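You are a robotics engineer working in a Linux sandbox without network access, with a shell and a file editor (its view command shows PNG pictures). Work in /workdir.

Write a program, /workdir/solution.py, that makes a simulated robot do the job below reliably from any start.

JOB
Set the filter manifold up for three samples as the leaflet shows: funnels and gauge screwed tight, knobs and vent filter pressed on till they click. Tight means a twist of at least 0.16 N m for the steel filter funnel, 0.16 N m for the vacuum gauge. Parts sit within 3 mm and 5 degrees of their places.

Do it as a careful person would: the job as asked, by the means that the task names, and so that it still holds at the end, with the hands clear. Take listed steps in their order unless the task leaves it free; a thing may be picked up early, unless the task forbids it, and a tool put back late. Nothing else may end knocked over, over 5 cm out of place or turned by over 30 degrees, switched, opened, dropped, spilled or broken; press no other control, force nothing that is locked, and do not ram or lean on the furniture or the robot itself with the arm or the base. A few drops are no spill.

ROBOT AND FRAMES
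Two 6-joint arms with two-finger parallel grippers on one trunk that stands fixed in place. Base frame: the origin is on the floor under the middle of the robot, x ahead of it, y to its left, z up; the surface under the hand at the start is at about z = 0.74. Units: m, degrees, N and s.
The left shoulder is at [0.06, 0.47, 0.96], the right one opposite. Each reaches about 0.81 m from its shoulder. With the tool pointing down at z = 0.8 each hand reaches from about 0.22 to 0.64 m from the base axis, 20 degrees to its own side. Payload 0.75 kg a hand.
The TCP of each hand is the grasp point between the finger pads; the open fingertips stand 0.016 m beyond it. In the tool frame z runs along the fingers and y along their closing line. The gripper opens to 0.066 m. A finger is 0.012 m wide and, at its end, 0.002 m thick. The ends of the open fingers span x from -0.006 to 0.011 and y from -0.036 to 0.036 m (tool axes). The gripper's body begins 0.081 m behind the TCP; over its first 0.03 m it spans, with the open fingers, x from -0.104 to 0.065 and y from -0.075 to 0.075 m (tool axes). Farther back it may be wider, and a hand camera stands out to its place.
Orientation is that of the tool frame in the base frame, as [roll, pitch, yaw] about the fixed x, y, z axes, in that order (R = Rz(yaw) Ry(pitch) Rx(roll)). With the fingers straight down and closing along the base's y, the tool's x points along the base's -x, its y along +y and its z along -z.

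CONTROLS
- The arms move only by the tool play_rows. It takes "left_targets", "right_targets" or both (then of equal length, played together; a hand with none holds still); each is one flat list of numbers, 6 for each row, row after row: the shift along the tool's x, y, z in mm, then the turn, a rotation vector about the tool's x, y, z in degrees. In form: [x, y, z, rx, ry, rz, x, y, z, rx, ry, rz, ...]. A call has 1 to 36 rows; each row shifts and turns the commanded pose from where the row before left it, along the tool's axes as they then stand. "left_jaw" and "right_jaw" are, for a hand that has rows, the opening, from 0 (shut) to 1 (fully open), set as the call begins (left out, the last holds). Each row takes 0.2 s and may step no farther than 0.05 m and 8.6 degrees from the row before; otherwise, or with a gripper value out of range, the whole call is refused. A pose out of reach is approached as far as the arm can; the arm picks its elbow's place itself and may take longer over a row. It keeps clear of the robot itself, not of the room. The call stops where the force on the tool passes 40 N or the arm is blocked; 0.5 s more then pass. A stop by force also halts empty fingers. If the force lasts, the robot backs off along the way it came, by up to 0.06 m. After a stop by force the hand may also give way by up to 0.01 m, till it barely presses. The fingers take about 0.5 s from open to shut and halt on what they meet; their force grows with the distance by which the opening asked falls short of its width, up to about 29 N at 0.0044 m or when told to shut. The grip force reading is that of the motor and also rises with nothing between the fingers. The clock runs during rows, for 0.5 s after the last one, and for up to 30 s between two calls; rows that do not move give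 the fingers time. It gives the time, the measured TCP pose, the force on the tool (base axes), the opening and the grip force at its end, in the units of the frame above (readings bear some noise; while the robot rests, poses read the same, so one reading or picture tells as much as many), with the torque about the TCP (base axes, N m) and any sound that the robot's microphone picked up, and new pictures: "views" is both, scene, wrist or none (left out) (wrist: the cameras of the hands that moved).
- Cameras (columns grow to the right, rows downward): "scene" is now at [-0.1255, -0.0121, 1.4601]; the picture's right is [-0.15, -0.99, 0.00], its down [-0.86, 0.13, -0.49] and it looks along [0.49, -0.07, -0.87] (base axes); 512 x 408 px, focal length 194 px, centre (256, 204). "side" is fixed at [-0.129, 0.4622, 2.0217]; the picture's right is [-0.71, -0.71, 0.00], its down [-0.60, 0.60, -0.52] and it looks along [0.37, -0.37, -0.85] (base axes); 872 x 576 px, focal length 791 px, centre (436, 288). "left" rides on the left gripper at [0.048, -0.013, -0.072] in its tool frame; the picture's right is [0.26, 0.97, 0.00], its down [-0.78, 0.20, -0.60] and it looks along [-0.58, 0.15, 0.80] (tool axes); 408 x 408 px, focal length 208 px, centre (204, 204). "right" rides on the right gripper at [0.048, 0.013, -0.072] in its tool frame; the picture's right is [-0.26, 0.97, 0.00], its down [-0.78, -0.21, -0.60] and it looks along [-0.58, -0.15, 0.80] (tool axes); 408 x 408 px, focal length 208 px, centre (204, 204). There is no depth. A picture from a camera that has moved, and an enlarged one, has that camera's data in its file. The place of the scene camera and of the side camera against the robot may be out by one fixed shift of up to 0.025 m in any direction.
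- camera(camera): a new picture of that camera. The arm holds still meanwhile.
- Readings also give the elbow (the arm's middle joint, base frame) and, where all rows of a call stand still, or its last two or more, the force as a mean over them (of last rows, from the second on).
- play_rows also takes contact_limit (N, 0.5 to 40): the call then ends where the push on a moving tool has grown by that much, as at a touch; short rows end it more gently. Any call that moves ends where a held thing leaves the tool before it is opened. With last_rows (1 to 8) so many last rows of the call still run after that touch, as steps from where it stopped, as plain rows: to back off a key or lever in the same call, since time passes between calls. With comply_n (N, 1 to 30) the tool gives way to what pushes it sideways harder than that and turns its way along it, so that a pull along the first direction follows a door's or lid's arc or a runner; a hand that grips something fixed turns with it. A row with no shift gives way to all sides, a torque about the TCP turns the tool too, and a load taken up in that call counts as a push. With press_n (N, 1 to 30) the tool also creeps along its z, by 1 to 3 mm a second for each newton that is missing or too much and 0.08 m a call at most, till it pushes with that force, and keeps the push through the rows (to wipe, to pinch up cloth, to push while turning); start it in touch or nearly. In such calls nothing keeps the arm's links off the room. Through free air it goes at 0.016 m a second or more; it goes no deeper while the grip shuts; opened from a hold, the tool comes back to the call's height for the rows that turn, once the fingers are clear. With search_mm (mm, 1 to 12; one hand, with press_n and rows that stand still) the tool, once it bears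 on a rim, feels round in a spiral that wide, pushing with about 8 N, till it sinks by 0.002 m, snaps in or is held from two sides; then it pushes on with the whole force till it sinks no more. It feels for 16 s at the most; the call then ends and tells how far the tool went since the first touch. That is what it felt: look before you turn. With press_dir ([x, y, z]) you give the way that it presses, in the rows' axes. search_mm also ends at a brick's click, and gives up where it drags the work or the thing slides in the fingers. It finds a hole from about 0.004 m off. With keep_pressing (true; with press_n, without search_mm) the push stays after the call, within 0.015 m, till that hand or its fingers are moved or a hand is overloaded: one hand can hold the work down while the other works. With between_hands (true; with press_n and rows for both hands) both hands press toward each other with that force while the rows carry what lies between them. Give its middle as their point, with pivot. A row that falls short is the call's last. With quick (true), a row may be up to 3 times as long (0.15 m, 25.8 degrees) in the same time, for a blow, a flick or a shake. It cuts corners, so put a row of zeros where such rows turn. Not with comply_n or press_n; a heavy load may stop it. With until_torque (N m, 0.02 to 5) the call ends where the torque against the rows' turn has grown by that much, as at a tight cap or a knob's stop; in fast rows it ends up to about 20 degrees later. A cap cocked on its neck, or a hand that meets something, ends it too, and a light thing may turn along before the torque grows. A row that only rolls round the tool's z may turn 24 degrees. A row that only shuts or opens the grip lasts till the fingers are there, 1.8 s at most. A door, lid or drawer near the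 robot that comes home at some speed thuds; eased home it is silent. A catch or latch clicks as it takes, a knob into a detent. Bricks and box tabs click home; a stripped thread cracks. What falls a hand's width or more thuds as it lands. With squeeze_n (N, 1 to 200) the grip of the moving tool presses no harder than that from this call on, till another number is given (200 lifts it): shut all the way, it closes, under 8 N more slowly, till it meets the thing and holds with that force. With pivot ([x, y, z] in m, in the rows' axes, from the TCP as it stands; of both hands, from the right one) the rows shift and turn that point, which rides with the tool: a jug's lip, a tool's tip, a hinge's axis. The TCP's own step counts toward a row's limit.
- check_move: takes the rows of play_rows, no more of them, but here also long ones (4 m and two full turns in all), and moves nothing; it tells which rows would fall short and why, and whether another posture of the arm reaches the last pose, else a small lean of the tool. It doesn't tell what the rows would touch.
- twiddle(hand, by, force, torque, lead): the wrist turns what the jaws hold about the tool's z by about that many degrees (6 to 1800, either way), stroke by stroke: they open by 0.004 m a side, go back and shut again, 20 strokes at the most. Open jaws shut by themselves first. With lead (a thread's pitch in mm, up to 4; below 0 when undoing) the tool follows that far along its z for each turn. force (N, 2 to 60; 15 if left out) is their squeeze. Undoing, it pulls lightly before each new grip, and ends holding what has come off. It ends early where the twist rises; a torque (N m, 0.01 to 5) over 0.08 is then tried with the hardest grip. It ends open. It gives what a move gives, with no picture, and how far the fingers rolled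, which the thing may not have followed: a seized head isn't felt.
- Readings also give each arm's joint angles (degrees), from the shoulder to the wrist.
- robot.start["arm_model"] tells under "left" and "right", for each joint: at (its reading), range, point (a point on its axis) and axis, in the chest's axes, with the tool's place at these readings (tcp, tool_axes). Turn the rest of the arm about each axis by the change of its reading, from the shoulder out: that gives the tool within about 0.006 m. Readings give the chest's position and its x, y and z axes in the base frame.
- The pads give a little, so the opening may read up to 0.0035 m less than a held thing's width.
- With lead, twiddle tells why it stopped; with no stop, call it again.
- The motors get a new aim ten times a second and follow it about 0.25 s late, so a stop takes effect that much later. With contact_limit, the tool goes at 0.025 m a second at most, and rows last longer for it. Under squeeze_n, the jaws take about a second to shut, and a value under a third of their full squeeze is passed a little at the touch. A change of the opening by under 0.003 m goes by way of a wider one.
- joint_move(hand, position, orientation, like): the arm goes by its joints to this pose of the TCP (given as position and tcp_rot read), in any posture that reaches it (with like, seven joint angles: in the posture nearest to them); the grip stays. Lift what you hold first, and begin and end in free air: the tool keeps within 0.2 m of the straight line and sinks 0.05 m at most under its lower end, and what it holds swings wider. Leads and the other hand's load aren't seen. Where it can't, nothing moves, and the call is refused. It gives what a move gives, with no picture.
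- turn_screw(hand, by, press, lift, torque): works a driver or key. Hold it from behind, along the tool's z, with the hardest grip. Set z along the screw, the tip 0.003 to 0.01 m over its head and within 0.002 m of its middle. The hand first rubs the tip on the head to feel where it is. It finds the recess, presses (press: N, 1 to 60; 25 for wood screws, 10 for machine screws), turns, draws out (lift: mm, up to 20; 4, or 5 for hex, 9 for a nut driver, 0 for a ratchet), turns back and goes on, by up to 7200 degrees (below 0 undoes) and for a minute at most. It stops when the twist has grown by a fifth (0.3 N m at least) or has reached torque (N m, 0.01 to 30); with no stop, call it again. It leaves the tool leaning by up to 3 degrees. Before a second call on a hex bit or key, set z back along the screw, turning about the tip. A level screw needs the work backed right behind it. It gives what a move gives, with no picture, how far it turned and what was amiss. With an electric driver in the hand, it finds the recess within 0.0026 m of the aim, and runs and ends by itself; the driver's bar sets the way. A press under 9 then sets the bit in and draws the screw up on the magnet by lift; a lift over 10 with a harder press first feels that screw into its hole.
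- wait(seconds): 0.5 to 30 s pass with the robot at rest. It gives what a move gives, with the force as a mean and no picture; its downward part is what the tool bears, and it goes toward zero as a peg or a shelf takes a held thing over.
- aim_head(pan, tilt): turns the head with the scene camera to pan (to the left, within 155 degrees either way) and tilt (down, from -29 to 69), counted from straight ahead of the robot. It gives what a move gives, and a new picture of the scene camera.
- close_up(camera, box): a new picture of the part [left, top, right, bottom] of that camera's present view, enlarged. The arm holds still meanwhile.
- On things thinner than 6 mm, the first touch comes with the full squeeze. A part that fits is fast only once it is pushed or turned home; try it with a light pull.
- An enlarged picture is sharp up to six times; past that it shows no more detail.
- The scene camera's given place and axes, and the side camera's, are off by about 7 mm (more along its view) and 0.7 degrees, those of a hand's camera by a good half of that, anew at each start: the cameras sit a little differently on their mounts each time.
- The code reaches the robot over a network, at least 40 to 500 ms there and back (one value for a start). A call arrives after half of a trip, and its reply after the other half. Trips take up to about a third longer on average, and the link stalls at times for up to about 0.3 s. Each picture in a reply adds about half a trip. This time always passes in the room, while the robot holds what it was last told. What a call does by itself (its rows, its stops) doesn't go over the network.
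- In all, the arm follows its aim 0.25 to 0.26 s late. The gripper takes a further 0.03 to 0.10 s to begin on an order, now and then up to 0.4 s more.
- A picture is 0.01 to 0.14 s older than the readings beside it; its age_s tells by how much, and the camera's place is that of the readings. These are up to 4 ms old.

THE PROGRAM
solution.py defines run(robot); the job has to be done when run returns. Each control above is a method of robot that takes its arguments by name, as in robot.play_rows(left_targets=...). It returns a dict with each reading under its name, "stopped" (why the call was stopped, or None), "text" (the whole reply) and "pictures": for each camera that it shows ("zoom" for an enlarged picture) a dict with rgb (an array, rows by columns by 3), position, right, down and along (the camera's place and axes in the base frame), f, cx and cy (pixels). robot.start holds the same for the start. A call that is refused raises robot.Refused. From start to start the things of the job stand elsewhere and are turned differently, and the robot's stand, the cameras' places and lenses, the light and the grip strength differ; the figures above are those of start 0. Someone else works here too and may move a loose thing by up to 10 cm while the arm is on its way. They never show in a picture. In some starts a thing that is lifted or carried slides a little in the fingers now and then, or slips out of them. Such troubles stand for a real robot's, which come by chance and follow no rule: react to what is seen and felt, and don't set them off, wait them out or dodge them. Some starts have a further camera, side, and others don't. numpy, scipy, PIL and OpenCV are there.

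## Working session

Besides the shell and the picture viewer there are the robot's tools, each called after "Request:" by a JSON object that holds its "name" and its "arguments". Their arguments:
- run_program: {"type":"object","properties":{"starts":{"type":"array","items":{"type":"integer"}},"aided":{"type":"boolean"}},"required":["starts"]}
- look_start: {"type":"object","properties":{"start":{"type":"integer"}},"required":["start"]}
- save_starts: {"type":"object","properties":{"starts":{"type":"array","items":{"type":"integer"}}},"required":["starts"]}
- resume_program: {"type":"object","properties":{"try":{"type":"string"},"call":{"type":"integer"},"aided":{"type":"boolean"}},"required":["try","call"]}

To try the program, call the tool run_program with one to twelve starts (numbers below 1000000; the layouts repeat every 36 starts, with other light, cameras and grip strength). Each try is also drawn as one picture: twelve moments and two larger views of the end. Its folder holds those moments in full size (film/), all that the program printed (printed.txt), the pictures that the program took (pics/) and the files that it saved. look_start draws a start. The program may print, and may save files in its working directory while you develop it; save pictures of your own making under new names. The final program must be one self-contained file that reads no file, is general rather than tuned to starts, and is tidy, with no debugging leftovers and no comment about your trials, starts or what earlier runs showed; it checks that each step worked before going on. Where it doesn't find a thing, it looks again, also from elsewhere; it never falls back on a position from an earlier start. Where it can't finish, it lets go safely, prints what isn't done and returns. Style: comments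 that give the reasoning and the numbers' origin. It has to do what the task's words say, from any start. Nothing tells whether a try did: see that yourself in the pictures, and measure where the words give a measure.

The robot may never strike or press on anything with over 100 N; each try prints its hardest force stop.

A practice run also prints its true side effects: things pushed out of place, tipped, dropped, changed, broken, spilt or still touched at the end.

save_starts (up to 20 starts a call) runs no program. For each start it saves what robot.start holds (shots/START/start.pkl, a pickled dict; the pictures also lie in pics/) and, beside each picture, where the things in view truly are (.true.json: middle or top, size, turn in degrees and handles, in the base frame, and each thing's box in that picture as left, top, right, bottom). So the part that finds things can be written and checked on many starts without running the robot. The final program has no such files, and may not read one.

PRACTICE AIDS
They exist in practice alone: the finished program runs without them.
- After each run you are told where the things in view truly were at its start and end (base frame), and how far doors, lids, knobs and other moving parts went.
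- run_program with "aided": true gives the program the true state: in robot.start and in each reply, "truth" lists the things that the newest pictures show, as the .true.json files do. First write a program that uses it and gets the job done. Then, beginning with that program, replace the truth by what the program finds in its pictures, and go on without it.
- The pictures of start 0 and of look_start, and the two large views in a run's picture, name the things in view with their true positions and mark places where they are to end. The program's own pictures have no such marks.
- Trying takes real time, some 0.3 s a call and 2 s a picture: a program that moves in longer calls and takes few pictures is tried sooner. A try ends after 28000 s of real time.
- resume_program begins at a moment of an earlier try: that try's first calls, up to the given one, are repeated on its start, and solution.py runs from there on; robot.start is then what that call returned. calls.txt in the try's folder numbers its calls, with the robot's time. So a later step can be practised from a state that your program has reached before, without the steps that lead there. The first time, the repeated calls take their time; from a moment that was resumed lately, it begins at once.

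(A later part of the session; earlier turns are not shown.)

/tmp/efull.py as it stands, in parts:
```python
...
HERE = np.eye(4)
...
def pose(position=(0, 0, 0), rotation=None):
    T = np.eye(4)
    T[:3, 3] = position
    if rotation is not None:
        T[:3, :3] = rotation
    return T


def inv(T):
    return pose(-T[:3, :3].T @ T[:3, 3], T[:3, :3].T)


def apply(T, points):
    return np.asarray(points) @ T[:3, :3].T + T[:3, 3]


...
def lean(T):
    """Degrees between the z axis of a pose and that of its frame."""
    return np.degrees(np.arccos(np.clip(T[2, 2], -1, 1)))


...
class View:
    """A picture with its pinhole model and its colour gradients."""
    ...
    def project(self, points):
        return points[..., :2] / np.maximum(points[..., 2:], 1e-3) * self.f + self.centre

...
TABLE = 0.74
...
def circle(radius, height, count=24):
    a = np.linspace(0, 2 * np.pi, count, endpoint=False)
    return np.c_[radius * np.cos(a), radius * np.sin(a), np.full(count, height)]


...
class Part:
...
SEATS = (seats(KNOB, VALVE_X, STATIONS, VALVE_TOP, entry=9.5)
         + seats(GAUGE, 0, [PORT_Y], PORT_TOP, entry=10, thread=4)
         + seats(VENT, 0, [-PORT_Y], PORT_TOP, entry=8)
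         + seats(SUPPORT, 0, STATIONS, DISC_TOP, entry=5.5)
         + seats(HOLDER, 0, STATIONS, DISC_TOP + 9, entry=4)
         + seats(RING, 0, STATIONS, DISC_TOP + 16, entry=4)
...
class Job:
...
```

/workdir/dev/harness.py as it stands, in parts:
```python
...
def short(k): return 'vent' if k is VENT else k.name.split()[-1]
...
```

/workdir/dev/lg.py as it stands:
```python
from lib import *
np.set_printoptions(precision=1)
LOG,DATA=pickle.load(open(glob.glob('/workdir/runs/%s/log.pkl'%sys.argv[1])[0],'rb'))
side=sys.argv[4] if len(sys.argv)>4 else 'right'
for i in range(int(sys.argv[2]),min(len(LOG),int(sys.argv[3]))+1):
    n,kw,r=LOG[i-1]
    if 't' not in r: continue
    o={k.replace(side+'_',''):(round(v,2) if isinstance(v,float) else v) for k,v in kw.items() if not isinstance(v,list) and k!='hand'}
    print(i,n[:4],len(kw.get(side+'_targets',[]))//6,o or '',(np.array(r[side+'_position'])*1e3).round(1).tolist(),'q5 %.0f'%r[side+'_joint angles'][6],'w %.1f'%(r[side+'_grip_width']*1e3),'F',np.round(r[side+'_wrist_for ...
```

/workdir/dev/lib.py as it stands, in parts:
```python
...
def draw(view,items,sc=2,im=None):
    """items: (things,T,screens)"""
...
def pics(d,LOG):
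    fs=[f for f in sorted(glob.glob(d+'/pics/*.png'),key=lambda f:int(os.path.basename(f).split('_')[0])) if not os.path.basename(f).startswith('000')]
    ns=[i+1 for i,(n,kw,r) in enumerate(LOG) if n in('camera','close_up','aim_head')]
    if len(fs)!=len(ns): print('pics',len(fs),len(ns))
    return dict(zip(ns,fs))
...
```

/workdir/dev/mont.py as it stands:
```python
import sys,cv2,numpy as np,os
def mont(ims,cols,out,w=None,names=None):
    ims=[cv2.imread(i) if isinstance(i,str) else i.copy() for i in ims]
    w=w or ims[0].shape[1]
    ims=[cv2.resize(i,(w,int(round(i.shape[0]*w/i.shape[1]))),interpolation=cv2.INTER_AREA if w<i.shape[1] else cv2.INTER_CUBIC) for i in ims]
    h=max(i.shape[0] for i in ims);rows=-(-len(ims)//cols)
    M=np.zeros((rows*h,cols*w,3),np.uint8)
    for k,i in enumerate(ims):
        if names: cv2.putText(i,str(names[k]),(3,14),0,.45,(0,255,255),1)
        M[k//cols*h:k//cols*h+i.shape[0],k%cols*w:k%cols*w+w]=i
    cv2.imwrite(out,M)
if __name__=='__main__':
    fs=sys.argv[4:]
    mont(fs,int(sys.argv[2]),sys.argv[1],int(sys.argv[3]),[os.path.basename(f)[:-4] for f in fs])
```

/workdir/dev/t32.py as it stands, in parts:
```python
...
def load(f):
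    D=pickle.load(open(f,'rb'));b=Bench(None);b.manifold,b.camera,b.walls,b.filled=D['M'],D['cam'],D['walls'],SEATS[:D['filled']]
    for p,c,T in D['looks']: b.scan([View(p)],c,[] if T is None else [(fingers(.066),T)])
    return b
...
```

View /workdir/runs/023_start47/film.png

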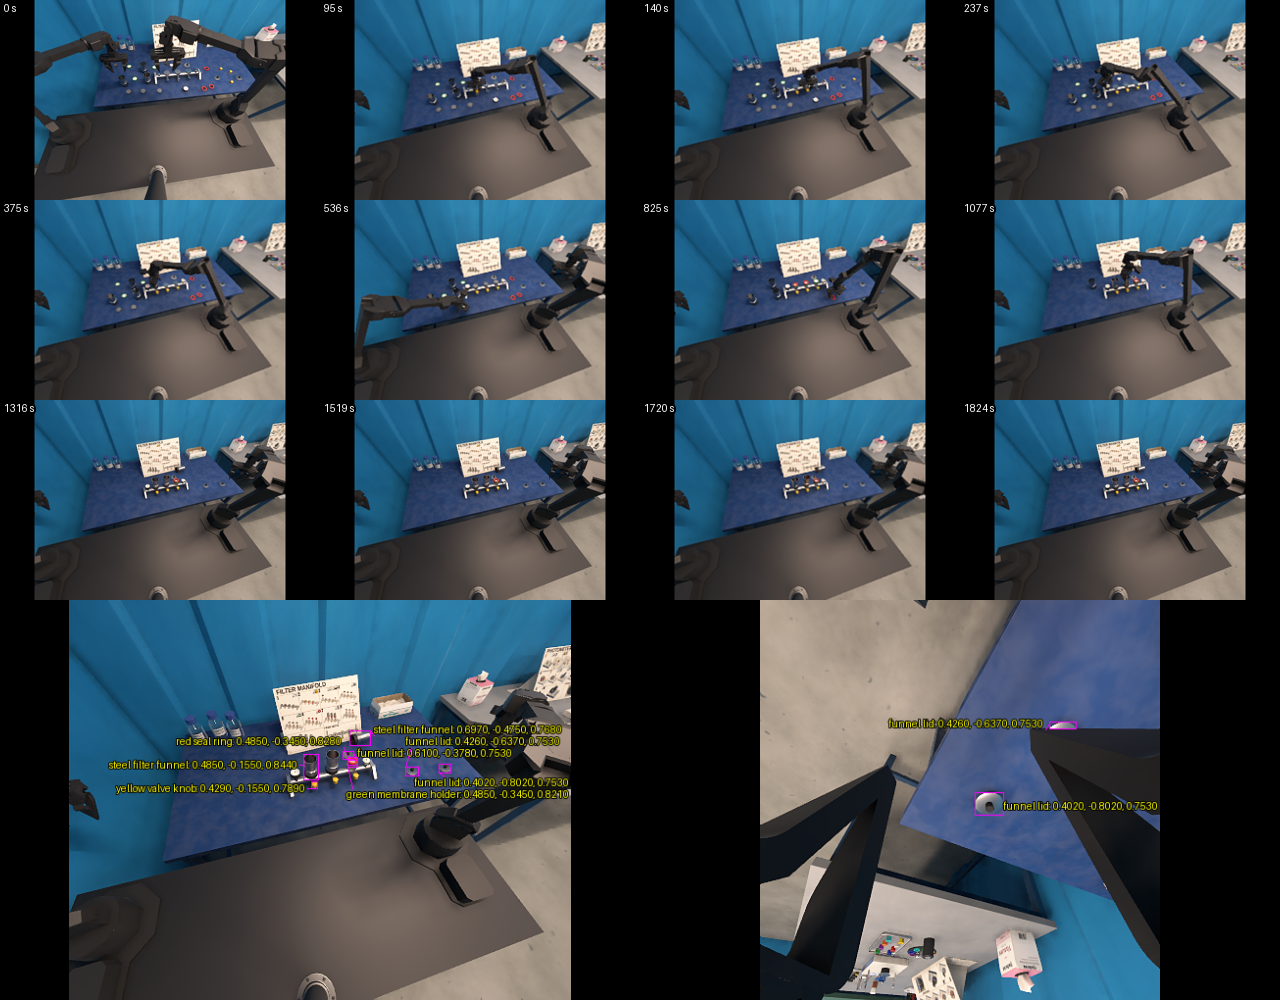

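```bash
cd /workdir; ./p.sh 023_start47 170 | grep -v missing | sed -n '/^#472/,$p' | head -50; cat src/65_plan.py; cat src/60_bench.py
```

```text
#472 t=1178 CLEAR [('r', [455.0, -327.0, 941.0], 0.0)]
 TILTED steel filter funnel [0.328, -0.397, 0.769] 91
 #485 fit sight_manifold sh 0.68 n 547 sur 1.1 [0.4 -1.4 -0.5 -0.1 0.2 0. ]
 #485 fit inspect funnel sh 0.35 n 63 sur 4.2 [3. 4.6 -0.9 3.1 -2.8 -0.2]
 #485 fit perched funnel sh 0.31 n 52 sur 2.8 [-2.2 7.3 -1.5 5.1 -0.2 -1.3]
#501 t=1256 PLAN funnel cost 12.8 R48 yaw 0->15 [329.5 -339.8] via [585. -627.] 
 FALLEN 91 -> 0
 #503 fit sight_part funnel sh 0.58 n 213 sur 1.4 [-1.5 0.3 -2.9 0.7 3.7 0. ]
 #505 fit sight_part funnel sh 0.58 n 224 sur 2.6 [1.3 9.8 1.4 -0.6 -3.9 -0.1]
 #508 t=1307 play_rows: STOP stopped in row 20 (right hand): the held thing left the tool; the commanded pose is now the measured one
Setback: the right hand was stopped: stopped in row 20 (right hand): the held thing left the tool; the commanded pose is now the measured one.
#508 t=1307 CLEAR [('r', [376.0, -514.0, 856.0], 0.0)]
 TILTED steel filter funnel [0.697, -0.475, 0.768] 91
 #521 fit sight_manifold sh 0.66 n 540 sur 1.0 [-0.8 -0.4 -0.4 -0.1 0.2 -0. ]
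 #521 fit inspect funnel sh 0.38 n 67 sur 4.1 [1.2 5.3 -1. 3.6 -0.4 -0.4]
 #521 fit perched funnel sh 0.40 n 72 sur 2.7 [2.1 5.4 -4.7 3.9 -2.7 -0.2]
Setback: no funnel is in sight and in reach.
#537 t=1382 CLEAR []
 TILTED steel filter funnel [0.697, -0.475, 0.768] 91
 #547 fit sight_manifold sh 0.67 n 545 sur 0.8 [-0.4 -0.3 -0.4 -0. 0.2 0. ]
 #547 fit inspect funnel sh 0.41 n 74 sur 4.1 [2.1 5. 0.6 3.5 -2. -0. ]
 #547 fit perched funnel sh 0.36 n 62 sur 2.6 [0.1 5.5 -1.9 3.3 1.3 -7.9]
Setback: no funnel is in sight and in reach.
#563 t=1484 CLEAR []
 TILTED steel filter funnel [0.697, -0.475, 0.768] 91
 #573 fit sight_manifold sh 0.67 n 540 sur 0.9 [-1. -0.3 -0.2 -0.1 0.2 0.1]
 #573 fit inspect funnel sh 0.34 n 62 sur 4.0 [0.9 5.3 0.3 3.4 -0.9 -0.1]
 #573 fit perched funnel sh 0.46 n 76 sur 2.1 [-0.4 5.4 -0.8 3.8 1.5 3.3]
 fit paint funnel 0.14978027
Setback: no funnel is in sight and in reach.
#589 t=1585 CLEAR []
 TILTED steel filter funnel [0.697, -0.475, 0.768] 91
 #599 fit sight_manifold sh 0.66 n 536 sur 0.8 [-0.4 -0.6 -0.3 -0.1 0.2 -0. ]
 #599 fit inspect funnel sh 0.36 n 64 sur 4.4 [1.5 5.5 -0.1 4.2 -1.4 0. ]
 #599 fit perched funnel sh 0.42 n 70 sur 2.4 [-0.1 5.6 -3.5 4.4 1.6 -1.7]
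Setback: no funnel is in sight and in reach.
#615 t=1685 CLEAR []
 TILTED steel filter funnel [0.697, -0.475, 0.768] 91
 #625 fit sight_manifold sh 0.68 n 548 sur 1.0 [-1. -0.5 -0.1 -0.1 0.2 0. ]
 #625 fit inspect funnel sh 0.35 n 60 sur 4.3 [-0.6 5.6 -1.8 2.8 0.2 1.2]
 #625 fit perched funnel sh 0.37 n 61 sur 2.4 [0.5 5.7 -3.4 4.1 1.3 -0.8]
Setback: no funnel is in sight and in reach.
#641 t=1788 CLEAR []
Giving up: the funnel could not be fitted.
Not fitted: 1 x funnel, 3 x funnel lid
 TILTED steel filter funnel [0.697, -0.475, 0.768] 91
real 1920 cpu 421 robot 1823.0 calls 643
# --------------------------------------------------------------------------
# Choosing grips and ways that touch nothing
# --------------------------------------------------------------------------

# The plate that the arms stand on ends so far ahead of a shoulder, beyond it and below it.
PLATE = (0.12, 0.13, 0.127)
# The gap kept on the way: a centimetre of sag, and as much again for cut corners and a load that slides.
ROOM = 0.025
FINGERTIPS = np.array([(-1, 0, 16), (9, 0, 16)]) * MM
# A tool that is tilted against the part's axis reaches farther. Below zero, the
# camera is on its upper side. Only a fallen part can be gripped from the side.
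TILTS = (0, 12, 22, 30, 37, 48, 60, -22, -33)
SIDE_TILTS = (75, 90, 110, 135, -70, -90, -110)


def hand_points(opening):
    """Points on the hand's outside, in the tool frame, as side views of it show it."""
    points = []
    for z in np.linspace(16, -54, 8):
        back = (16 - z) / 70
        widths = np.linspace(-1 - 26 * back, 9 + 22 * back, 2 + int(3 * back))
        for x, y, side in product(widths, (6 * back, 2 + 27 * back), (1, -1)):
            points.append((x, side * (opening / MM / 2 + y), z))
    rail, camera = ((-27, 27), (-76, 76), (-95, -58)), ((40, 68), (-25, 25), (-90, -62))
    bracket, wrist = ((-105, -45), (-30, 30), (-125, -81)), ((-38, 38), (-38, 38), (-225, -125))
    for box in (rail, camera, bracket, wrist):
        grid = np.array(list(product(*[np.linspace(a, b, 2 + (b - a) // 25) for a, b in box])))
        points += [p for p in grid if any(value in ends for value, ends in zip(p, box))]
    return np.array(points) * MM


def arm_cloud(arm, q, points):
    """These points of the tool at the joints q, followed by some on the forearm's underside."""
    tool = arm.true_pose(q)
    elbow = arm.shoulder + arm.errors[:3] + turn(Z, q[0]) @ turn(Y, q[1]) @ UPPER_ARM
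    return np.vstack([apply(tool, points), np.linspace(apply(tool, -Z * HAND), elbow, 12) - Z * 0.035])


def past_plate(arm, cloud):
    """How far each point is ahead of the plate, beyond its end and above it."""
    return (cloud - arm.shoulder - arm.errors[:3]) * (1, arm.sign, 1) - np.array(PLATE) * (1, 1, -1)


def plate_gap(arm, cloud):
    return past_plate(arm, cloud).max(1).min()


def past_posts(cloud, posts):
    """How far each point is beside each of the posts near by, and how far above it."""
    low, high = cloud.min(0) - 0.08, cloud.max(0) + 0.08
    posts = posts[np.all((posts[:, :2] > low[:2]) & (posts[:, :2] < high[:2]), axis=1)]
    return cdist(cloud[:, :2], posts[:, :2]) - posts[:, 2], cloud[:, 2:] - posts[:, 3]


def clearance(arm, q, points, posts):
    """The least gap between the things around and the forearm or these points of the tool."""
    cloud = arm_cloud(arm, q, points)
    # Only the fingers may come near the table.
    over_table = cloud[:len(points)][points[:, 2] < -0.05, 2].min() - TABLE
    return min(over_table, plate_gap(arm, cloud), np.maximum(*past_posts(cloud, posts)).min(initial=0.05))


# ---- Grips

def grip_pose(kind, tilt):
    """A part in the tool frame, gripped with the tool tilted about its closing line."""
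    # Flat parts lie in the middle of the fingertips, screwed ones on the wrist's axis.
    point = np.array([0.5, 0, 2] if kind.fixing == "screwed" else [4, 0, 13]) * MM
    R = turn(Y, -tilt) @ DOWN
    height = kind.band if tilt in SIDE_TILTS else kind.tip - ((FINGERTIPS - point) @ R[2]).min()
    return inv(pose(Z * height - R @ point, R))


def depth(kind, tool, held):
    """How far the fingertips reach down past the top of the part between them."""
    return bulk(kind, tool @ held)[:, 2].max() - apply(tool, FINGERTIPS)[:, 2].min()


def open_for(kind):
    """8 mm a side clear the part and spare its neighbours."""
    return min(FULLY_OPEN, kind.width + 16 * MM)


def tool_for(place, yaw, held):
    """The tool's pose when the part that it holds is at a place, turned by yaw about its axis."""
    return place @ pose(rotation=turn(Z, yaw)) @ inv(held)


# All parts are round, so the yaw is free, and may differ between taking and putting.
# Each term of a cost comes to about 1 where a grip begins to be awkward in that respect.
Grip = namedtuple("Grip", "cost arm tilt yaw")


def cheapest(options):
    return min(options, key=lambda option: option[0], default=None)


def alike(options, grip):
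    """The options that hold a part with the same hand and tilt as this grip."""
    return [g for g in options if g.arm is grip.arm and g.tilt == grip.tilt]


def grips(arms, kind, place, posts, rise, tilts=TILTS + SIDE_TILTS):
    """All ways in which a hand can come down from so high on a part at this place."""
    points = hand_points(open_for(kind))
    # What the part stands on is not in the way.
    posts = posts[norm(posts[:, :2] - place[:2, 3], axis=1) > 5 * MM]
    found = []
    for arm, tilt, yaw in product(arms, tilts, range(-180, 180, 15)):
        tool = tool_for(place, yaw, grip_pose(kind, tilt))
        slant, above = 180 - lean(tool), raised(tool, rise)
        # Coming straight down, the fingers pass a part only if they close within 10 degrees of level.
        if slant > max(TILTS) + 3 or abs(tool[2, 1]) > 0.18:
            continue
        if in_range(q := arm.joints(tool)) and in_range(high := arm.joints(above)):
            gap = min(clearance(arm, q, points, posts), plate_gap(arm, apply(above, points)) + 5 * MM)
            if gap > 3 * MM:
                # A nearly straight elbow leaves no reach for corrections.
                stretch = max(0, 40 - min(q[2], high[2])) / 7
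                cost = 0.04 / min(gap, ROOM) + stretch + (q[5] / 150) ** 4 + (slant / 22) ** 2
                found.append(Grip(cost, arm, tilt, yaw))
    return found


def transfers(takes, puts):
    """(cost, take, put) for each hand and tilt that can do both."""
    found = []
    for grip in {(g.arm.side, g.tilt): g for g in takes}.values():
        take, put = cheapest(alike(takes, grip)), cheapest(alike(puts, grip))
        if put:
            found.append((take.cost + put.cost, take, put))
    return found


def stroke(options, grip):
    """The lowest and the highest yaw to which the hand can turn from this grip without a break."""
    yaws = {g.yaw % 360 for g in alike(options, grip)}
    low = high = grip.yaw
    while (low - 15) % 360 in yaws and high - low < 330:
        low -= 15
    while (high + 15) % 360 in yaws and high - low < 330:
        high += 15
    return low, high


# ---- Ways

def lifted(arm, q, height):
    """The joints on the way up or down to a height: straight, but drawn in as far
    as the reach demands and leaning away from the edge of the plate."""
    tool, path = arm.true_pose(q), []
    inward = unit((arm.shoulder - tool[:3, 3]) * (1, 1, 0))
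    for z in np.linspace(tool[2, 3], height, 2 + int(abs(height - tool[2, 3]) / 0.01))[1:]:
        if z > TABLE + 0.05 and plate_gap(arm, tool[None, :3, 3]) < 0.045:
            tool[0, 3] += abs(z - tool[2, 3])
        tool[2, 3] = z
        while arm.joints(tool)[2] < min(q[2], 32) - 0.5:
            tool[:3, 3] += inward * 0.5 * MM
        # Of the roll's two readings beyond a half turn, the one that goes on from here.
        path.append(np.clip(q + (arm.joints(tool) - q + 180) % 360 - 180, *JOINT_RANGE))
    return path


def clear_place(arm, q, points, posts, floor):
    """The lowest place straight over or under the tool's, and not under the floor, that has
    ROOM all round. Over the table it keeps 1 cm more, for a funnel to fall clear of the fingers."""
    cloud = arm_cloud(arm, q, points)
    beside, above = past_posts(cloud, posts)
    plate = past_plate(arm, cloud)
    gaps = np.r_[cloud[:, 2] - TABLE - 0.01, above[beside < ROOM], plate[plate[:, :2].max(1) < ROOM, 2]]
    x, y, z = arm.true_pose(q)[:3, 3]
    return x, y, max(z + ROOM - gaps.min(), floor)


def cheapest_track(start, goal, toll):
    """The joints from start to goal, in steps of about 2 cm, with the least sum of tolls. Each step
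    may change to the next of nine lanes, in which the arm is drawn in by about 2.5 cm more."""
    far = abs(goal - start)
    tracks = {0: (0, [start])}
    for middle in np.linspace(start, goal, 5 + int(far[:3].max() / 2 + far[5] / 12))[1:]:
        before, tracks = tracks, {}
        for lane in range(min(max(before) + 2, 9)):
            q = np.clip(middle + lane * np.array([0, -4, 6, 0, -2, 0]), *JOINT_RANGE)
            cost, track = cheapest((cost + 0.02 * (lane != last), track)
                                   for last, (cost, track) in before.items() if abs(lane - last) <= 1)
            tracks[lane] = (cost + toll(q), [*track, q])
    return tracks[0][1]


def route(arm, goal, opening, posts, edge):
    """The joints on a way to the goal that clears all. A load is carried low, round tall things
    rather than over them, and away from the table's edge: if it falls, it can be picked up again.
    An empty hand stays up at the higher end's level."""
    points = hand_points(max(opening, arm.opening))
    ends = arm.tool[2, 3] + 0.01, arm.true_pose(goal)[2, 3]
    floor = TABLE if arm.load else max(ends)
    if arm.load:
        points = np.vstack([points, bulk(arm.load.kind, arm.held)])
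    # A wall that either end is close to may be passed as closely, since it is too tall to get over.
    posts, walls = posts.copy(), posts[:, 3] == WALL_TOP
    gap = min(clearance(arm, q, points, posts[walls]) for q in (arm.q, goal))
    posts[walls, 2] -= ROOM - np.clip(gap - 2 * MM, 8 * MM, ROOM)

    def toll(q):
        """Within 8 cm of the edge, each centimetre counts like three of height."""
        x, _, z = clear_place(arm, q, points, posts, floor)
        return z + (3 * max(0, edge + 0.08 - x) if arm.load else 0)

    path = track = cheapest_track(arm.q, goal, toll)
    # Twice, because lifting draws a stretched arm in, and so over other things.
    for _ in range(2):
        places = np.array([clear_place(arm, q, points, posts, floor) for q in path])
        places[[0, -1], 2] = np.maximum(places[[0, -1], 2], ends)
        # Ramps of 3 in 2 reach each height 15 mm before it is needed.
        heights = (places[:, 2] - 1.5 * np.maximum(cdist(places[:, :2], places[:, :2]) - 0.015, 0)).max(1)
        path = [lifted(arm, q, z)[-1] for q, z in zip(track, heights)]
    return [*lifted(arm, arm.q, heights[0]), *path[1:-1], *lifted(arm, goal, heights[-1])[::-1], goal]


# --------------------------------------------------------------------------
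# What stands where
# --------------------------------------------------------------------------

class Part:
    def __init__(self, kind, T):
        self.kind, self.pose = kind, T

    @property
    def fallen(self):
        return lean(self.pose) > 10


def bulk(kind, T):
    """Points on the cylinder around a part at T."""
    return apply(T, np.vstack([circle(kind.radius, z, 10) for z in (0, kind.height / 2, kind.height)]))


# pose: in the manifold's frame; entry: how far above it the part first meets
# what takes it; thread: how far above it the part rests before it is turned.
Seat = namedtuple("Seat", "kind pose entry thread")


def seats(kind, x, ys, z, entry, thread=0):
    return [Seat(kind, pose(np.array([x, y, z]) * MM), entry * MM, thread * MM) for y in ys]


# In the order of the leaflet's steps. The heights (mm) follow from the profiles: support,
# holder and ring nest by 4, and the funnel's nut reaches down over them onto the disc.
SEATS = (seats(KNOB, VALVE_X, STATIONS, VALVE_TOP, entry=9.5)
         + seats(GAUGE, 0, [PORT_Y], PORT_TOP, entry=10, thread=4)
         + seats(VENT, 0, [-PORT_Y], PORT_TOP, entry=8)
         + seats(SUPPORT, 0, STATIONS, DISC_TOP, entry=5.5)
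         + seats(HOLDER, 0, STATIONS, DISC_TOP + 9, entry=4)
         + seats(RING, 0, STATIONS, DISC_TOP + 16, entry=4)
         + seats(FUNNEL, 0, STATIONS, DISC_TOP - 8, entry=35, thread=6)
         + seats(LID, 0, STATIONS, DISC_TOP + 78, entry=6))

WALL_TOP = TABLE + 0.27  # of the leaflet, the tallest thing on the table


class Bench:
    """The table's contents, in the base frame as the scene camera sees it."""

    def __init__(self, robot):
        self.robot = robot
        self.overview = None  # the scene camera's whole picture,
        self.camera = None  # and its corrected pose
        self.manifold = None
        self.edge = None  # the x at which the table comes into sight
        self.walls = np.zeros((0, 2))
        self.loose, self.filled = [], []  # the parts still to fit, and the seats that are done
        self.unchecked = None  # the loose part that is on the next seat already
        self.looks, self.found = [], []  # the pictures of the latest search, and the sightings in them

    def place(self, seat):
        return self.manifold @ seat.pose

    def assembly(self):
        """The manifold and what is on it, in its own frame."""
        return [(MANIFOLD, HERE)] + [(seat.kind.shape, seat.pose) for seat in self.filled]

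    def fixed_things(self):
        return [(shape, self.manifold @ T) for shape, T in self.assembly()]

    def loose_things(self, but=None):
        return [(part.kind.shape, part.pose) for part in self.loose if part is not but]

    # ---- The scene camera

    def close_up(self, corners):
        at = self.overview.project(apply(inv(self.overview.told), corners))
        box = np.r_[np.maximum(at.min(0), 0), np.minimum(at.max(0), self.overview.size)]
        return View(self.robot.close_up(camera="scene", box=box.astype(int).tolist())["pictures"]["zoom"])

    def close_ups(self):
        """Three near and three far close-ups that cover the arms' reach, at about a pixel a millimetre."""
        return [self.close_up(list(product((x, x + 0.3), (y, y + 0.46), (TABLE, TABLE + 0.06))))
                for x in (0.15, 0.45) for y in (0.02, -0.44, -0.9)]

    def locate(self):
        """Finds the manifold and all around it. Each further look turns the head
        anew and allows the manifold to lie more askew to the table's edge."""
        for pan, tilt, askew in ((-15, 55, 12), (-25, 48, 45), (-5, 62, 180)):
            self.overview = View(self.robot.aim_head(pan=pan, tilt=tilt)["pictures"]["scene"])
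            views = self.close_ups()
            if found := find_manifold(views, self.assembly(), askew):
                self.manifold, self.camera = found
                self.scan(views, self.camera)
                self.take_stock()
                self.edge, self.walls = self.find_edge(), self.find_walls(views[3:])
                return
        raise Trouble("the manifold is not in sight")

    def follow_manifold(self, views):
        """Finds the manifold anew if these close-ups no longer show it where it stood."""
        guess = inv(self.camera) @ self.manifold
        fits = [fit(view, self.assembly(), guess, sliding(3, 1), tries=6) for view in views]
        if max(fits, key=lambda f: f.count).share < 0.5:
            if found := find_manifold(views, self.assembly(), 45):
                self.manifold = levelled(self.camera @ inv(found[1]) @ found[0], TABLE)

    def find_edge(self):
        """The nearest line across the table that is mostly blue."""
        grid = np.dstack(np.meshgrid(np.arange(0.1, 0.5, 5 * MM), np.linspace(-0.3, 0.3, 30), TABLE))
        blue = sample(self.overview.colours["table"], self.overview.project(apply(inv(self.camera), grid)))
        return grid[0, np.argmax(blue.mean(0) > 0.5), 0]

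    def find_walls(self, views):
        """The outlines of the large pale things behind the manifold: leaflet, bottles, box.
        Cast onto the table, an outline encloses the ground that its thing stands on."""
        points = [np.zeros((0, 3))]
        for view in views:
            # Closing the mask wipes out the print.
            pale = cv2.morphologyEx(np.uint8(view.rgb.min(2) > 150), cv2.MORPH_CLOSE, np.ones((7, 7)))
            for contour in cv2.findContours(pale, cv2.RETR_EXTERNAL, cv2.CHAIN_APPROX_NONE)[0]:
                if cv2.contourArea(contour) > 800:
                    points.append([on_table(view, self.camera, pixel) for pixel in contour[::8, 0]])
        points = np.vstack(points)
        points = points[(points[:, 0] > self.manifold[0, 3] + 0.12) & (points[:, 0] < REACH + 0.14)]
        ours = hidden_by(self.fixed_things() + self.loose_things(), self.camera[:3, 3], points, 6 * MM)
        return np.unique(points[~ours, :2].round(2), axis=0)

    # ---- The loose parts

    def wanted(self):
        """How many parts of each kind should be on the table."""
        return Counter(seat.kind for seat in SEATS[len(self.filled) + bool(self.unchecked):])

    def scan(self, views, camera, in_front=()):
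        """Adds what these pictures show standing on the table to the sightings."""
        known = [*self.fixed_things(), *in_front]
        for view in views:
            self.looks.append((view, camera, known))
            self.found += standing(view, camera, self.wanted(), known)

    def best(self):
        return best_sightings(self.found, self.wanted(), self.fixed_things())

    def take_stock(self):
        """Makes the best sightings the loose parts; tells which are not seen for sure."""
        best = self.best()
        self.loose = [Part(s.kind, s.pose) for s in best] + ([self.unchecked] if self.unchecked else [])
        return self.wanted() - Counter(s.kind for s in best if s.score > s.kind.sure)

    def find_fallen(self):
        """What stands in none of the pictures may lie in one."""
        missing = self.take_stock()
        upright = [(s.kind.shape, s.pose) for s in self.best() if s.score > s.kind.sure]
        for view, camera, known in self.looks if missing else ():
            # The robot's own plate can hide the table's first few centimetres.
            self.found += fallen(view, camera, missing, known + upright, self.edge - 0.025)
        self.take_stock()

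    def posts(self, but=None):
        """All that is in the way, as upright cylinders: x, y, radius, top."""
        # The manifold's tube, feet, ports, discs and valves (mm).
        own = [(0, y, 16, 46) for y in range(-215, 200, 20)]
        own += [(x, y, 11, min(52, 76 - 0.8 * abs(x))) for y in (-195, 195) for x in range(-60, 61, 20)]
        own += [(0, y, 11, PORT_TOP + 10) for y in (-PORT_Y, PORT_Y)]
        own += [(0, y, 24, DISC_TOP + 3) for y in STATIONS]
        own += [(VALVE_X, y, 12, VALVE_TOP + 10) for y in STATIONS]
        own = np.array(own) * MM
        tops, radii = [apply(self.manifold, own[:, [0, 1, 3]])], [own[:, 2]]
        parts = [Part(seat.kind, self.place(seat)) for seat in self.filled]
        for part in parts + [part for part in self.loose if part is not but]:
            top = bulk(part.kind, part.pose)[:, 2].max()
            for share in (0.2, 0.5, 0.8) if part.fallen else (0.5,):
                tops.append([(*apply(part.pose, Z * share * part.kind.height)[:2], top)])
                radii.append([part.kind.radius])
        tops.append(np.c_[self.walls, np.full(len(self.walls), WALL_TOP)])
        radii.append(np.full(len(self.walls), 5 * MM))
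        tops = np.vstack(tops)
        return np.c_[tops[:, :2], np.concatenate(radii), tops[:, 2]]
```

```bash
cd /workdir; cat src/45_finding.py; cat dev/t34.py; cat dev/replay.py; python dev/lg.py runs/023_start47 502 510 right 2>&1 | cut -c1-220
```

```text
# --------------------------------------------------------------------------
# Finding things on the table, in any camera's picture
# --------------------------------------------------------------------------

# score: from 0 to 1; pose and camera: in the base frame.
Sighting = namedtuple("Sighting", "score kind pose view camera")


def sliding(mm, degrees=0.01):
    """Covariance of a thing that stands level at a known height."""
    return spread((mm, mm, 0.3), (0.1, 0.1, degrees))


def lying(kind, T, mm):
    """Covariance of a fallen part, whose tilt and heading are in doubt as well."""
    return spread((mm, mm, 1), 4, pose(kind.middle, T[:3, :3].T))


def circle(radius, height, count=24):
    a = np.linspace(0, 2 * np.pi, count, endpoint=False)
    return np.c_[radius * np.cos(a), radius * np.sin(a), np.full(count, height)]


def on_table(view, camera, pixel):
    """Where a pixel's ray meets the table; one near the horizon just ends far off."""
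    way = camera[:3, :3] @ view.ray(pixel)
    return camera[:3, 3] + way * (TABLE - camera[2, 3]) / min(way[2], -0.2)


def likely_places(view, camera, around, rings, count=5):
    """Where the table, seen from above, has these rings of colour with blue so far around."""
    cell = 2.5 * MM
    corners = np.array([on_table(view, camera, view.size * (u, v))[:2] for u in (0, 1) for v in (0, 1)])
    # Only what is both in the picture and in front of the arms.
    low, high = np.maximum(corners.min(0), (0.1, -1.0)), np.minimum(corners.max(0), (0.8, 0.6))
    if np.any(high - low < 0.05):
        return []
    grid = np.dstack(np.meshgrid(*[np.arange(a, b, cell) for a, b in zip(low, high)], TABLE))

    def share(radius, height, colour):
        at = view.project(apply(inv(camera), grid + Z * height))
        n = int(radius / cell) + 1
        kernel = np.maximum(1 - abs(np.hypot(*np.mgrid[-n:n + 1, -n:n + 1]) - radius / cell), 0)
        return cv2.filter2D(sample(view.colours[colour], at) * view.shows(at), -1, kernel / kernel.sum())

    score = np.sqrt(share(around + 8 * MM, 0, "table").clip(0))
    for radius, height, colour in rings:
        # Of a ring on the side wall, less than half is ever in sight.
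        most = 0.4 if radius * MM >= around else 1
        score *= np.minimum(share(radius * MM, height * MM, colour) / most, 1)
    return [grid[row, col] for (col, row), value in peaks(score, 5, count) if value > 0.06]


def paint_share(view, kind, T, screens):
    """How much of its least well matched colour a part at T shows; none if its first is hidden."""
    shares = []
    for radius, height, colour in kind.paint:
        points = circle(radius * MM, height * MM)
        points = apply(T, points[~hidden_by([(kind.shape, HERE)], inv(T)[:3, 3], points, -0.3 * MM)])
        at = view.project(points)
        at = at[view.shows(at) & ~hidden_by(screens, np.zeros(3), points, MM)]
        if len(at) >= 6:
            shares.append(sample(view.colours[colour], at[None]).mean())
        elif not shares:
            return 0.0
    return min(shares)


def outline_score(view, kind, f, screens):
    """How well a fit's edges match; a part that is half hidden can't score in full.
    Nor can a likeness in the leaflet or off the table, which has little blue around it."""
    whole = len(visible_edges([(kind.shape, HERE)], inv(f.T)[:3, 3], 3 * norm(f.T[:3, 3]) / view.f)[0])
    middle = apply(f.T, kind.middle)
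    halo = apply(pose(middle, swing(Z, unit(middle))), circle(kind.extent + 4 * MM, 0))
    at = view.project(halo)
    open_view = view.shows(at) & ~hidden_by(screens, np.zeros(3), 2 * halo, MM)
    blue = (sample(view.colours["table"], at[None]) * open_view).sum() / max(open_view.sum(), 1)
    return np.sqrt(f.share * f.count / whole) * min(1, blue / 0.6)


def standing(view, camera, kinds, known):
    """All that may be a part of these kinds standing on the table.
    known: the things, with their poses, whose places are known already."""
    screens = [(shape, inv(camera) @ T) for shape, T in known]
    for kind in kinds:
        for place in likely_places(view, camera, kind.radius, kind.paint):
            guess = inv(camera) @ pose(place)
            if paint_share(view, kind, guess, screens):
                f = fit(view, [(kind.shape, HERE)], guess, sliding(4), screens, tries=1)
                score = outline_score(view, kind, f, screens) * np.sqrt(paint_share(view, kind, f.T, screens))
                yield Sighting(score, kind, levelled(camera @ f.T, TABLE), view, camera)


def covered(view, screens):
    """A picture that is 1 where the screens are, and 0 elsewhere; every fourth pixel is traced."""
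    u, v = np.meshgrid(*[np.arange(1.5, size, 4) for size in view.size])
    rays = np.c_[(np.c_[u.ravel(), v.ravel()] - view.centre) / view.f, np.ones(u.size)]
    hidden = hidden_by(screens, np.zeros(3), 2 * rays, 3 * MM)
    return cv2.resize(np.float32(hidden).reshape(u.shape), view.size)


def match_blot(view, camera, kind, T, reach, ground):
    """Slides a part at T over the table till it covers none of the ground and some
    of its own colour, and has ground just around it: (how well, pose)."""
    eye = apply(inv(T), camera[:3, 3])
    skin = np.vstack([circle(r, z, 12) for r, z in kind.shape[0].profile]) - kind.middle
    inside, outside = kind.middle + 0.8 * skin, kind.middle + 1.25 * skin
    outside = outside[~hidden_by([(kind.shape, HERE)], eye, 2 * outside - eye, MM)]
    steps = np.linspace(-reach, reach, 15 if reach else 1)
    shifts = np.array(list(product(steps, steps, [0])))
    inside, outside = [view.project(apply(inv(camera), apply(T, points) + shifts[:, None]))
                       for points in (inside, outside)]
    own = np.minimum(5 * sample(view.colours[kind.paint[-1][2]], inside).mean(1), 1)
    score = own * (1 - sample(ground, inside).mean(1)) * sample(ground, outside).mean(1)
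    return score.max(), pose(shifts[score >= score.max() - 0.01].mean(0)) @ T


def fallen(view, camera, kinds, known, edge):
    """All that may be a part of these kinds lying tipped over. Each blot that is on the
    table, in reach and no known thing is tried in all the ways in which they can lie."""
    screens = [(shape, inv(camera) @ T) for shape, T in known]
    taken = covered(view, screens)
    ground = np.maximum(view.colours["table"], taken)

    def possible(place):
        return place[0] > edge and norm(abs(place) - SHOULDER) < REACH

    for kind in kinds:
        size = min(kind.radius, kind.height / 2) / MM
        blot = [(0.3 * size, size, "not table"), (0.8 * size, size, "not table")]
        lies = [(tilt, heading) for tilt in kind.falls
                for heading in (range(0, 360, 15) if tilt < 180 else [0])]
        for place in likely_places(view, camera, kind.extent, blot, count=60):
            at = view.project(apply(inv(camera), place + Z * size * MM))
            # A blot's middle may be 2 cm off its part's.
            if sample(taken, at[None, None]) or not possible(place + 0.02 * X):
                continue
            rough = [match_blot(view, camera, kind, kind.resting(place, *lie), 0.8 * kind.extent, ground)
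                     for lie in lies]
            least = max(0.3, 0.8 * max(match for match, _ in rough))
            for T in (T for match, T in rough if match > least):
                f = fit(view, [(kind.shape, HERE)], inv(camera) @ T, lying(kind, T, 4), screens, tries=5)
                # Steel mirrors the blue, so that even a true match may be no better than 0.6.
                # In a tie with a standing part, that one is the likelier.
                match, _ = match_blot(view, camera, kind, camera @ f.T, 0, ground)
                score = 0.95 * outline_score(view, kind, f, screens) * np.sqrt(min(1, match / 0.6))
                if possible(apply(camera @ f.T, kind.middle)):
                    yield Sighting(score, kind, camera @ f.T, view, camera)


def best_sightings(found, wanted, known):
    """Takes the best of the sightings that don't contradict one another;
    wanted tells how many of each kind."""
    taken = []
    for s in sorted(found, key=lambda s: -s.score):
        # A part in plain sight scores 0.5 or more, a chance likeness seldom 0.3.
        if s.score < 0.3 or sum(t.kind is s.kind for t in taken) >= wanted[s.kind]:
            continue
        others = known + [(t.kind.shape, t.pose) for t in taken]
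        screens = [(shape, inv(s.camera) @ T) for shape, T in others]
        middles = [T[:3, 3] for _, T in known] + [apply(t.pose, t.kind.middle) for t in taken]
        apart = norm((middles - apply(s.pose, s.kind.middle))[:, :2], axis=1).min() > s.kind.radius + 8 * MM
        if apart and (lean(s.pose) > 1 or paint_share(s.view, s.kind, inv(s.camera) @ s.pose, screens)):
            taken.append(s)
    return taken


def find_manifold(views, assembly, askew):
    """The manifold's pose, turned by so many degrees at most, and the scene camera's, corrected
    so that the manifold stands level on the table; None if no picture shows it."""
    rough = []
    # Its outline is slid 60 pixels each way from each of twelve points of each picture.
    for view, u, v in product(views, (0.3, 0.5, 0.7), (0.15, 0.38, 0.62, 0.85)):
        middle = view.size * (u, v)
        guess = inv(view.told) @ pose(on_table(view, view.told, middle))
        points, ways = outline(view, assembly, guess, pixels=10)
        for yaw in range(-askew, askew + 1, 3):
            score = view.shift_scores(*view.trace(guess @ pose(rotation=turn(Z, yaw)), points, ways), 60)
            (spot, value), = peaks(score, 4, 1)
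            place = on_table(view, view.told, middle + spot - 60)
            rough.append((value * len(points), view, pose(place, turn(Z, yaw))))
    fits = []
    for _, view, T in sorted(rough, key=lambda r: -r[0])[:5]:
        guess = inv(view.told) @ T
        # The camera's stated errors, and those of the rough search.
        cov = spread(15, 0.7, inv(guess)) + sliding(15, 2)
        fits.append(fit(view, assembly, guess, cov, tries=40))
    best = max(fits, key=lambda f: f.count * f.share)
    if best.share < 0.55:
        return None
    level = levelled(views[0].told @ best.T, TABLE)
    return level, level @ inv(best.T)


from t32 import *
for f in sorted(glob.glob('looks/*.pkl'))[int(sys.argv[1])::2]:
    b=load(f);m=b.take_stock();n=len(b.found);t=time.time();b.find_fallen();out=[]
    for s in sorted(b.found[n:],key=lambda s:-s.score):
        if all(norm(s.pose[:3,3]-o.pose[:3,3])>.015 for o in out): out.append(s)
    print(f[6:-4],[short(k) for k in m.elements()],'%.0fs'%(time.time()-t),[show(b,s) for s in out[:1]+[o for o in out if norm(o.pose[:3,3]-out[0].pose[:3,3])>.11][:1]],flush=True)
from lib import *
class Done(BaseException): pass
class Fake:
    class Refused(Exception): pass
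    def __init__(s,d):
        s.LOG,_=pickle.load(open(d+'/log.pkl','rb'));s.P=pics(d,s.LOG);s.n=0;s.t=0;s.truth=None
        f='/workdir/shots/%s/start.pkl'%d.split('start')[-1]
        s.start=pickle.load(open(f,'rb')) if os.path.exists(f) else dict(s.LOG[0][2])
        s.start['pictures']={k:pic(d+'/pics/000_%s.png'%k) for k in('left','right','scene')}
    def __getattr__(s,name):
        def call(**kw):
            while s.n<len(s.LOG) and s.LOG[s.n][0]=='camera' and s.LOG[s.n][1]['camera']=='scene': s.n+=1
            if s.n>=len(s.LOG) or s.LOG[s.n][0]!=name: raise Done(s.n)
            r=dict(s.LOG[s.n][2]);s.n+=1
            if s.n in s.P: r['pictures']={s.P[s.n].split('_')[-1][:-4]:pic(s.P[s.n])}
            return r
        return call
def short(k): return 'vent' if k is VENT else k.name.split()[-1]
def dump(b,name):
    pickle.dump(dict(M=b.manifold,cam=b.camera,walls=b.walls,filled=len(b.filled),looks=[(dict(rgb=v.rgb,f=v.f,cx=v.centre[0]+.5,cy=v.centre[1]+.5,right=X,down=Y,along=Z,position=Z),c,k[-1][1] if len(k)>len(b.filled)+1 else None) for v,c,k in b.looks]),open('/workdir/dev/looks/'+name+'.pkl','wb'))
if __name__=='__main__':
    os.makedirs('/workdir/dev/looks',exist_ok=True)
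    exec(open(sys.argv[1]).read())
    def _tilted(): pass
    old=Bench.find_fallen
    def new(b):
        if len(b.looks)>6: dump(b,'%s_%d'%(os.path.basename(d),SPY.n))
        old(b)
    Bench.find_fallen=new
    for d in sys.argv[2:]:
        SPY=Fake(d)
        try: experiment(SPY)
        except Done as e: print('diverged',e)
Traceback (most recent call last):
  File "/workdir/dev/lg.py", line 3, in <module>
    LOG,DATA=pickle.load(open(glob.glob('/workdir/runs/%s/log.pkl'%sys.argv[1])[0],'rb'))
                              ~~~~~~~~~~~~~~~~~~~~~~~~~~~~~~~~~~~~~~~~~~~~~~~~~^^^
IndexError: list index out of range
```

```bash
cd /workdir; python dev/lg.py 023_start47 467 473 right 2>&1 | cut -c1-220;python dev/lg.py 023_start47 502 510 right 2>&1 | cut -c1-220; cat dev/t32.py; cat dev/lib.py; ls runs/023_start47/pics | sed -n '/^50[0-9]/,/^540/p' | grep png | head -40; ls runs/023_start47/*.pkl | tail
```

```text
468 play 9  [337.6, -24.3, 829.4] q5 -2 w 66.1 F [1, 0, 1] Mz 0.06  
470 play 5  [336.9, -24.9, 824.9] q5 -1 w 66.1 F [1, 0, 2] Mz 0.08  
471 play 3 {'squeeze_n': 200, 'jaw': 0.0} [337.9, -25.2, 824.7] q5 -1 w 54.9 F [0, 0, 6] Mz 0.02  
472 play 23  [467.5, -342.2, 942.5] q5 -56 w 0.0 F [3, 1, -1] Mz 0.05 STOP 
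473 join 0  [467.4, -342.2, 942.3] q5 -56 w 0.0 F [0, 0, 0] Mz 0.05  
502 play 30 {'jaw': 1.0} [317.6, -429.1, 833.2] q5 34 w 66.1 F [1, 0, 2] Mz 0.04  
504 play 10  [325.5, -430.0, 772.4] q5 13 w 66.1 F [-1, 1, 1] Mz -0.05  
506 play 7  [329.5, -430.9, 772.1] q5 19 w 66.1 F [-1, -1, -2] Mz 0.0  
507 play 3 {'squeeze_n': 200, 'jaw': 0.0} [330.4, -431.3, 772.1] q5 19 w 54.9 F [-1, 0, 1] Mz 0.0  
508 play 33  [391.0, -520.9, 856.4] q5 -32 w 0.0 F [1, -1, -1] Mz -0.01 STOP 
509 join 0  [389.1, -520.2, 856.4] q5 -31 w 0.0 F [-1, 0, 0] Mz -0.01  
510 play 3 {'squeeze_n': 200, 'jaw': 1.0} [389.2, -520.2, 856.5] q5 -31 w 66.1 F [0, 1, 0] Mz 0.03  
from replay import *
def load(f):
    D=pickle.load(open(f,'rb'));b=Bench(None);b.manifold,b.camera,b.walls,b.filled=D['M'],D['cam'],D['walls'],SEATS[:D['filled']]
    for p,c,T in D['looks']: b.scan([View(p)],c,[] if T is None else [(fingers(.066),T)])
    return b
def idx(b,s): return next(i for i,l in enumerate(b.looks) if l[0] is s.view)
def show(b,s): return '%s %.2f (%d,%d) v%d'%(short(s.kind),s.score,*apply(s.pose,s.kind.middle)[:2]*1e3,idx(b,s))+(' t%d h%d'%(lean(s.pose),np.degrees(np.arctan2(s.pose[1,2],s.pose[0,2]))) if lean(s.pose)>1 else '')
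def crop(s,size=300):
    T=inv(s.camera)@s.pose;im=draw(s.view,[([(s.kind.shape,HERE)],T,[])]);return cv2.getRectSubPix(im,(size,size),tuple(2*s.view.project(apply(T,s.kind.middle))))
if __name__=='__main__':
    ims=[]
    for f in sorted(glob.glob('looks/*.pkl')):
        b=load(f);all_=b.found;best=b.best()
        b.found=[s for s in all_ if idx(b,s)<6];scene=b.best()
        new=[s for s in best if not any(s.kind is t.kind and norm(s.pose[:3,3]-t.pose[:3,3])<.012 for t in scene)]
        lost=[s for s in scene if not any(s.kind is t.kind and norm(s.pose[:3,3]-t.pose[:3,3])<.012 for t in best)]
        print(f[6:-4],'NEW',[show(b,s) for s in new],'LOST',[show(b,s) for s in lost]);ims+=[crop(s,200) for s in new]
    mont(ims[:18],6,'/tmp/a.png',200)
import os
os.environ['OMP_NUM_THREADS']=os.environ['OPENBLAS_NUM_THREADS']='1'
import glob,pickle,sys,os,time,json
for _f in sorted(glob.glob(os.environ.get('SRC','/workdir/src')+'/[0-8]*.py')): exec(compile(open(_f).read(),_f,'exec'))
sys.path.insert(0,'/workdir/dev')
from mont import mont
np.set_printoptions(precision=4,suppress=True,linewidth=200)
def draw(view,items,sc=2,im=None):
    """items: (things,T,screens)"""
    if im is None: im=cv2.resize(view.rgb[:,:,::-1],None,fx=sc,fy=sc,interpolation=cv2.INTER_CUBIC)
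    for things,T,screens in items:
        p,w=outline(view,things,T,screens)
        if not len(p): continue
        at,n=view.trace(T,p,w);m=view.edge_offsets(at,n,2)
        for a,k in zip(at,m):
            cv2.circle(im,tuple(np.rint(((a+.5)*sc-.5)*16).astype(int)),10,(0,255,0) if abs(k)<.8 else (255,0,255),-1,cv2.LINE_8,4)
    return im
I=np.eye(4)

def tcp(r,side): return pose(r[side+'_position'],Rotation.from_euler('xyz',r[side+'_tcp_rot'],degrees=True).as_matrix())
U=np.array([1e3,1e3,1e3,57.3,57.3,57.3])
def pics(d,LOG):
    fs=[f for f in sorted(glob.glob(d+'/pics/*.png'),key=lambda f:int(os.path.basename(f).split('_')[0])) if not os.path.basename(f).startswith('000')]
    ns=[i+1 for i,(n,kw,r) in enumerate(LOG) if n in('camera','close_up','aim_head')]
    if len(fs)!=len(ns): print('pics',len(fs),len(ns))
    return dict(zip(ns,fs))
def pic(f):
    j=json.load(open(f[:-4]+'.json'));j['rgb']=cv2.imread(f)[:,:,::-1].copy();return j
KINDS=(KNOB, GAUGE, VENT, SUPPORT, HOLDER, RING, FUNNEL, LID)
501_left.png
503_left.png
510_left.png
516_right.png
518_right.png
526_scene.png
527_zoom.png
528_zoom.png
529_zoom.png
530_zoom.png
531_zoom.png
532_zoom.png
534_right.png
536_right.png
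538_right.png
runs/023_start47/s0336.pkl
runs/023_start47/s0355.pkl
runs/023_start47/s0397.pkl
runs/023_start47/s0450.pkl
runs/023_start47/s0501.pkl
runs/023_start47/s0537.pkl
runs/023_start47/s0563.pkl
runs/023_start47/s0589.pkl
runs/023_start47/s0615.pkl
runs/023_start47/s0641.pkl
```

```bash
cd /workdir/dev; cat > t44.py <<'E'
from t32 import *
def state(d,n):
    D=pickle.load(open('%s/s%04d.pkl'%(d,n),'rb'));LOG,_=pickle.load(open(d+'/log.pkl','rb'))
    class R: pass
    R.start=dict(LOG[n-1][2]) if 'left_position' in LOG[n-1][2] else dict(next(l[2] for l in LOG[n-1::-1] if 'left_position' in l[2]))
    try: R.start['arm_model']=pickle.load(open('/workdir/shots/0/start.pkl','rb'))['arm_model']
    except Exception: pass
    job=Job(R)
    for a,s in zip(job.arms,D['arms']): a.__dict__.update(s);a.load=None
    b=job.bench;b.__dict__.update(D['bench']);b.loose=[Part(KINDS[k],T) for k,T in D['loose']];b.filled=[SEATS[i] for i in D['filled']]
    return job,LOG
if __name__=='__main__':
    d='/workdir/runs/023_start47'
    for n in (537,563,589,615):
        job,LOG=state(d,n);b=job.bench
        print(n,[(short(p.kind),(apply(p.pose,p.kind.middle)*1e3).round(),round(lean(p.pose)),p.pose[:3,2].round(2)) for p in b.loose])
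    P=pics(d,LOG);ims=[]
    for n in range(514,520):
        v=View(pic(P[n]));im=draw(v,[([(p.kind.shape,HERE)],inv(b.camera)@p.pose,[]) for p in b.loose],sc=1)
        for w in v.project(apply(inv(b.camera),np.c_[b.walls,np.full(len(b.walls),TABLE)])): cv2.circle(im,tuple(w.astype(int)),2,(0,0,255),-1)
        ims.append(im)
    mont(ims[4:],2,'/tmp/a.png',700)
E
python t44.py
```

```text
537 [('lid', array([ 412., -623.,  753.]), 0, array([0., 0., 1.])), ('lid', array([ 597., -364.,  753.]), 0, array([-0.,  0.,  1.])), ('lid', array([ 388., -787.,  753.]), 0, array([0., 0., 1.])), ('funnel', array([ 685., -461.,  768.]), 92, array([ 0.15, -0.99, -0.03]))]
563 [('lid', array([ 389., -788.,  753.]), 0, array([-0.,  0.,  1.])), ('lid', array([ 597., -364.,  753.]), 0, array([-0., -0.,  1.])), ('lid', array([ 412., -622.,  753.]), 0, array([ 0., -0.,  1.])), ('funnel', array([ 683., -462.,  768.]), 90, array([ 0.14, -0.99,  0.  ]))]
589 [('lid', array([ 596., -364.,  753.]), 0, array([-0., -0.,  1.])), ('lid', array([ 413., -623.,  753.]), 0, array([-0., -0.,  1.])), ('lid', array([ 388., -788.,  753.]), 0, array([0., 0., 1.])), ('funnel', array([ 684., -461.,  768.]), 92, array([ 0.15, -0.99, -0.03]))]
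615 [('lid', array([ 412., -623.,  753.]), 0, array([ 0., -0.,  1.])), ('lid', array([ 597., -364.,  753.]), 0, array([-0.,  0.,  1.])), ('lid', array([ 388., -787.,  753.]), 0, array([0., 0., 1.])), ('funnel', array([ 684., -461.,  768.]), 92, array([ 0.15, -0.99, -0.03]))]
```

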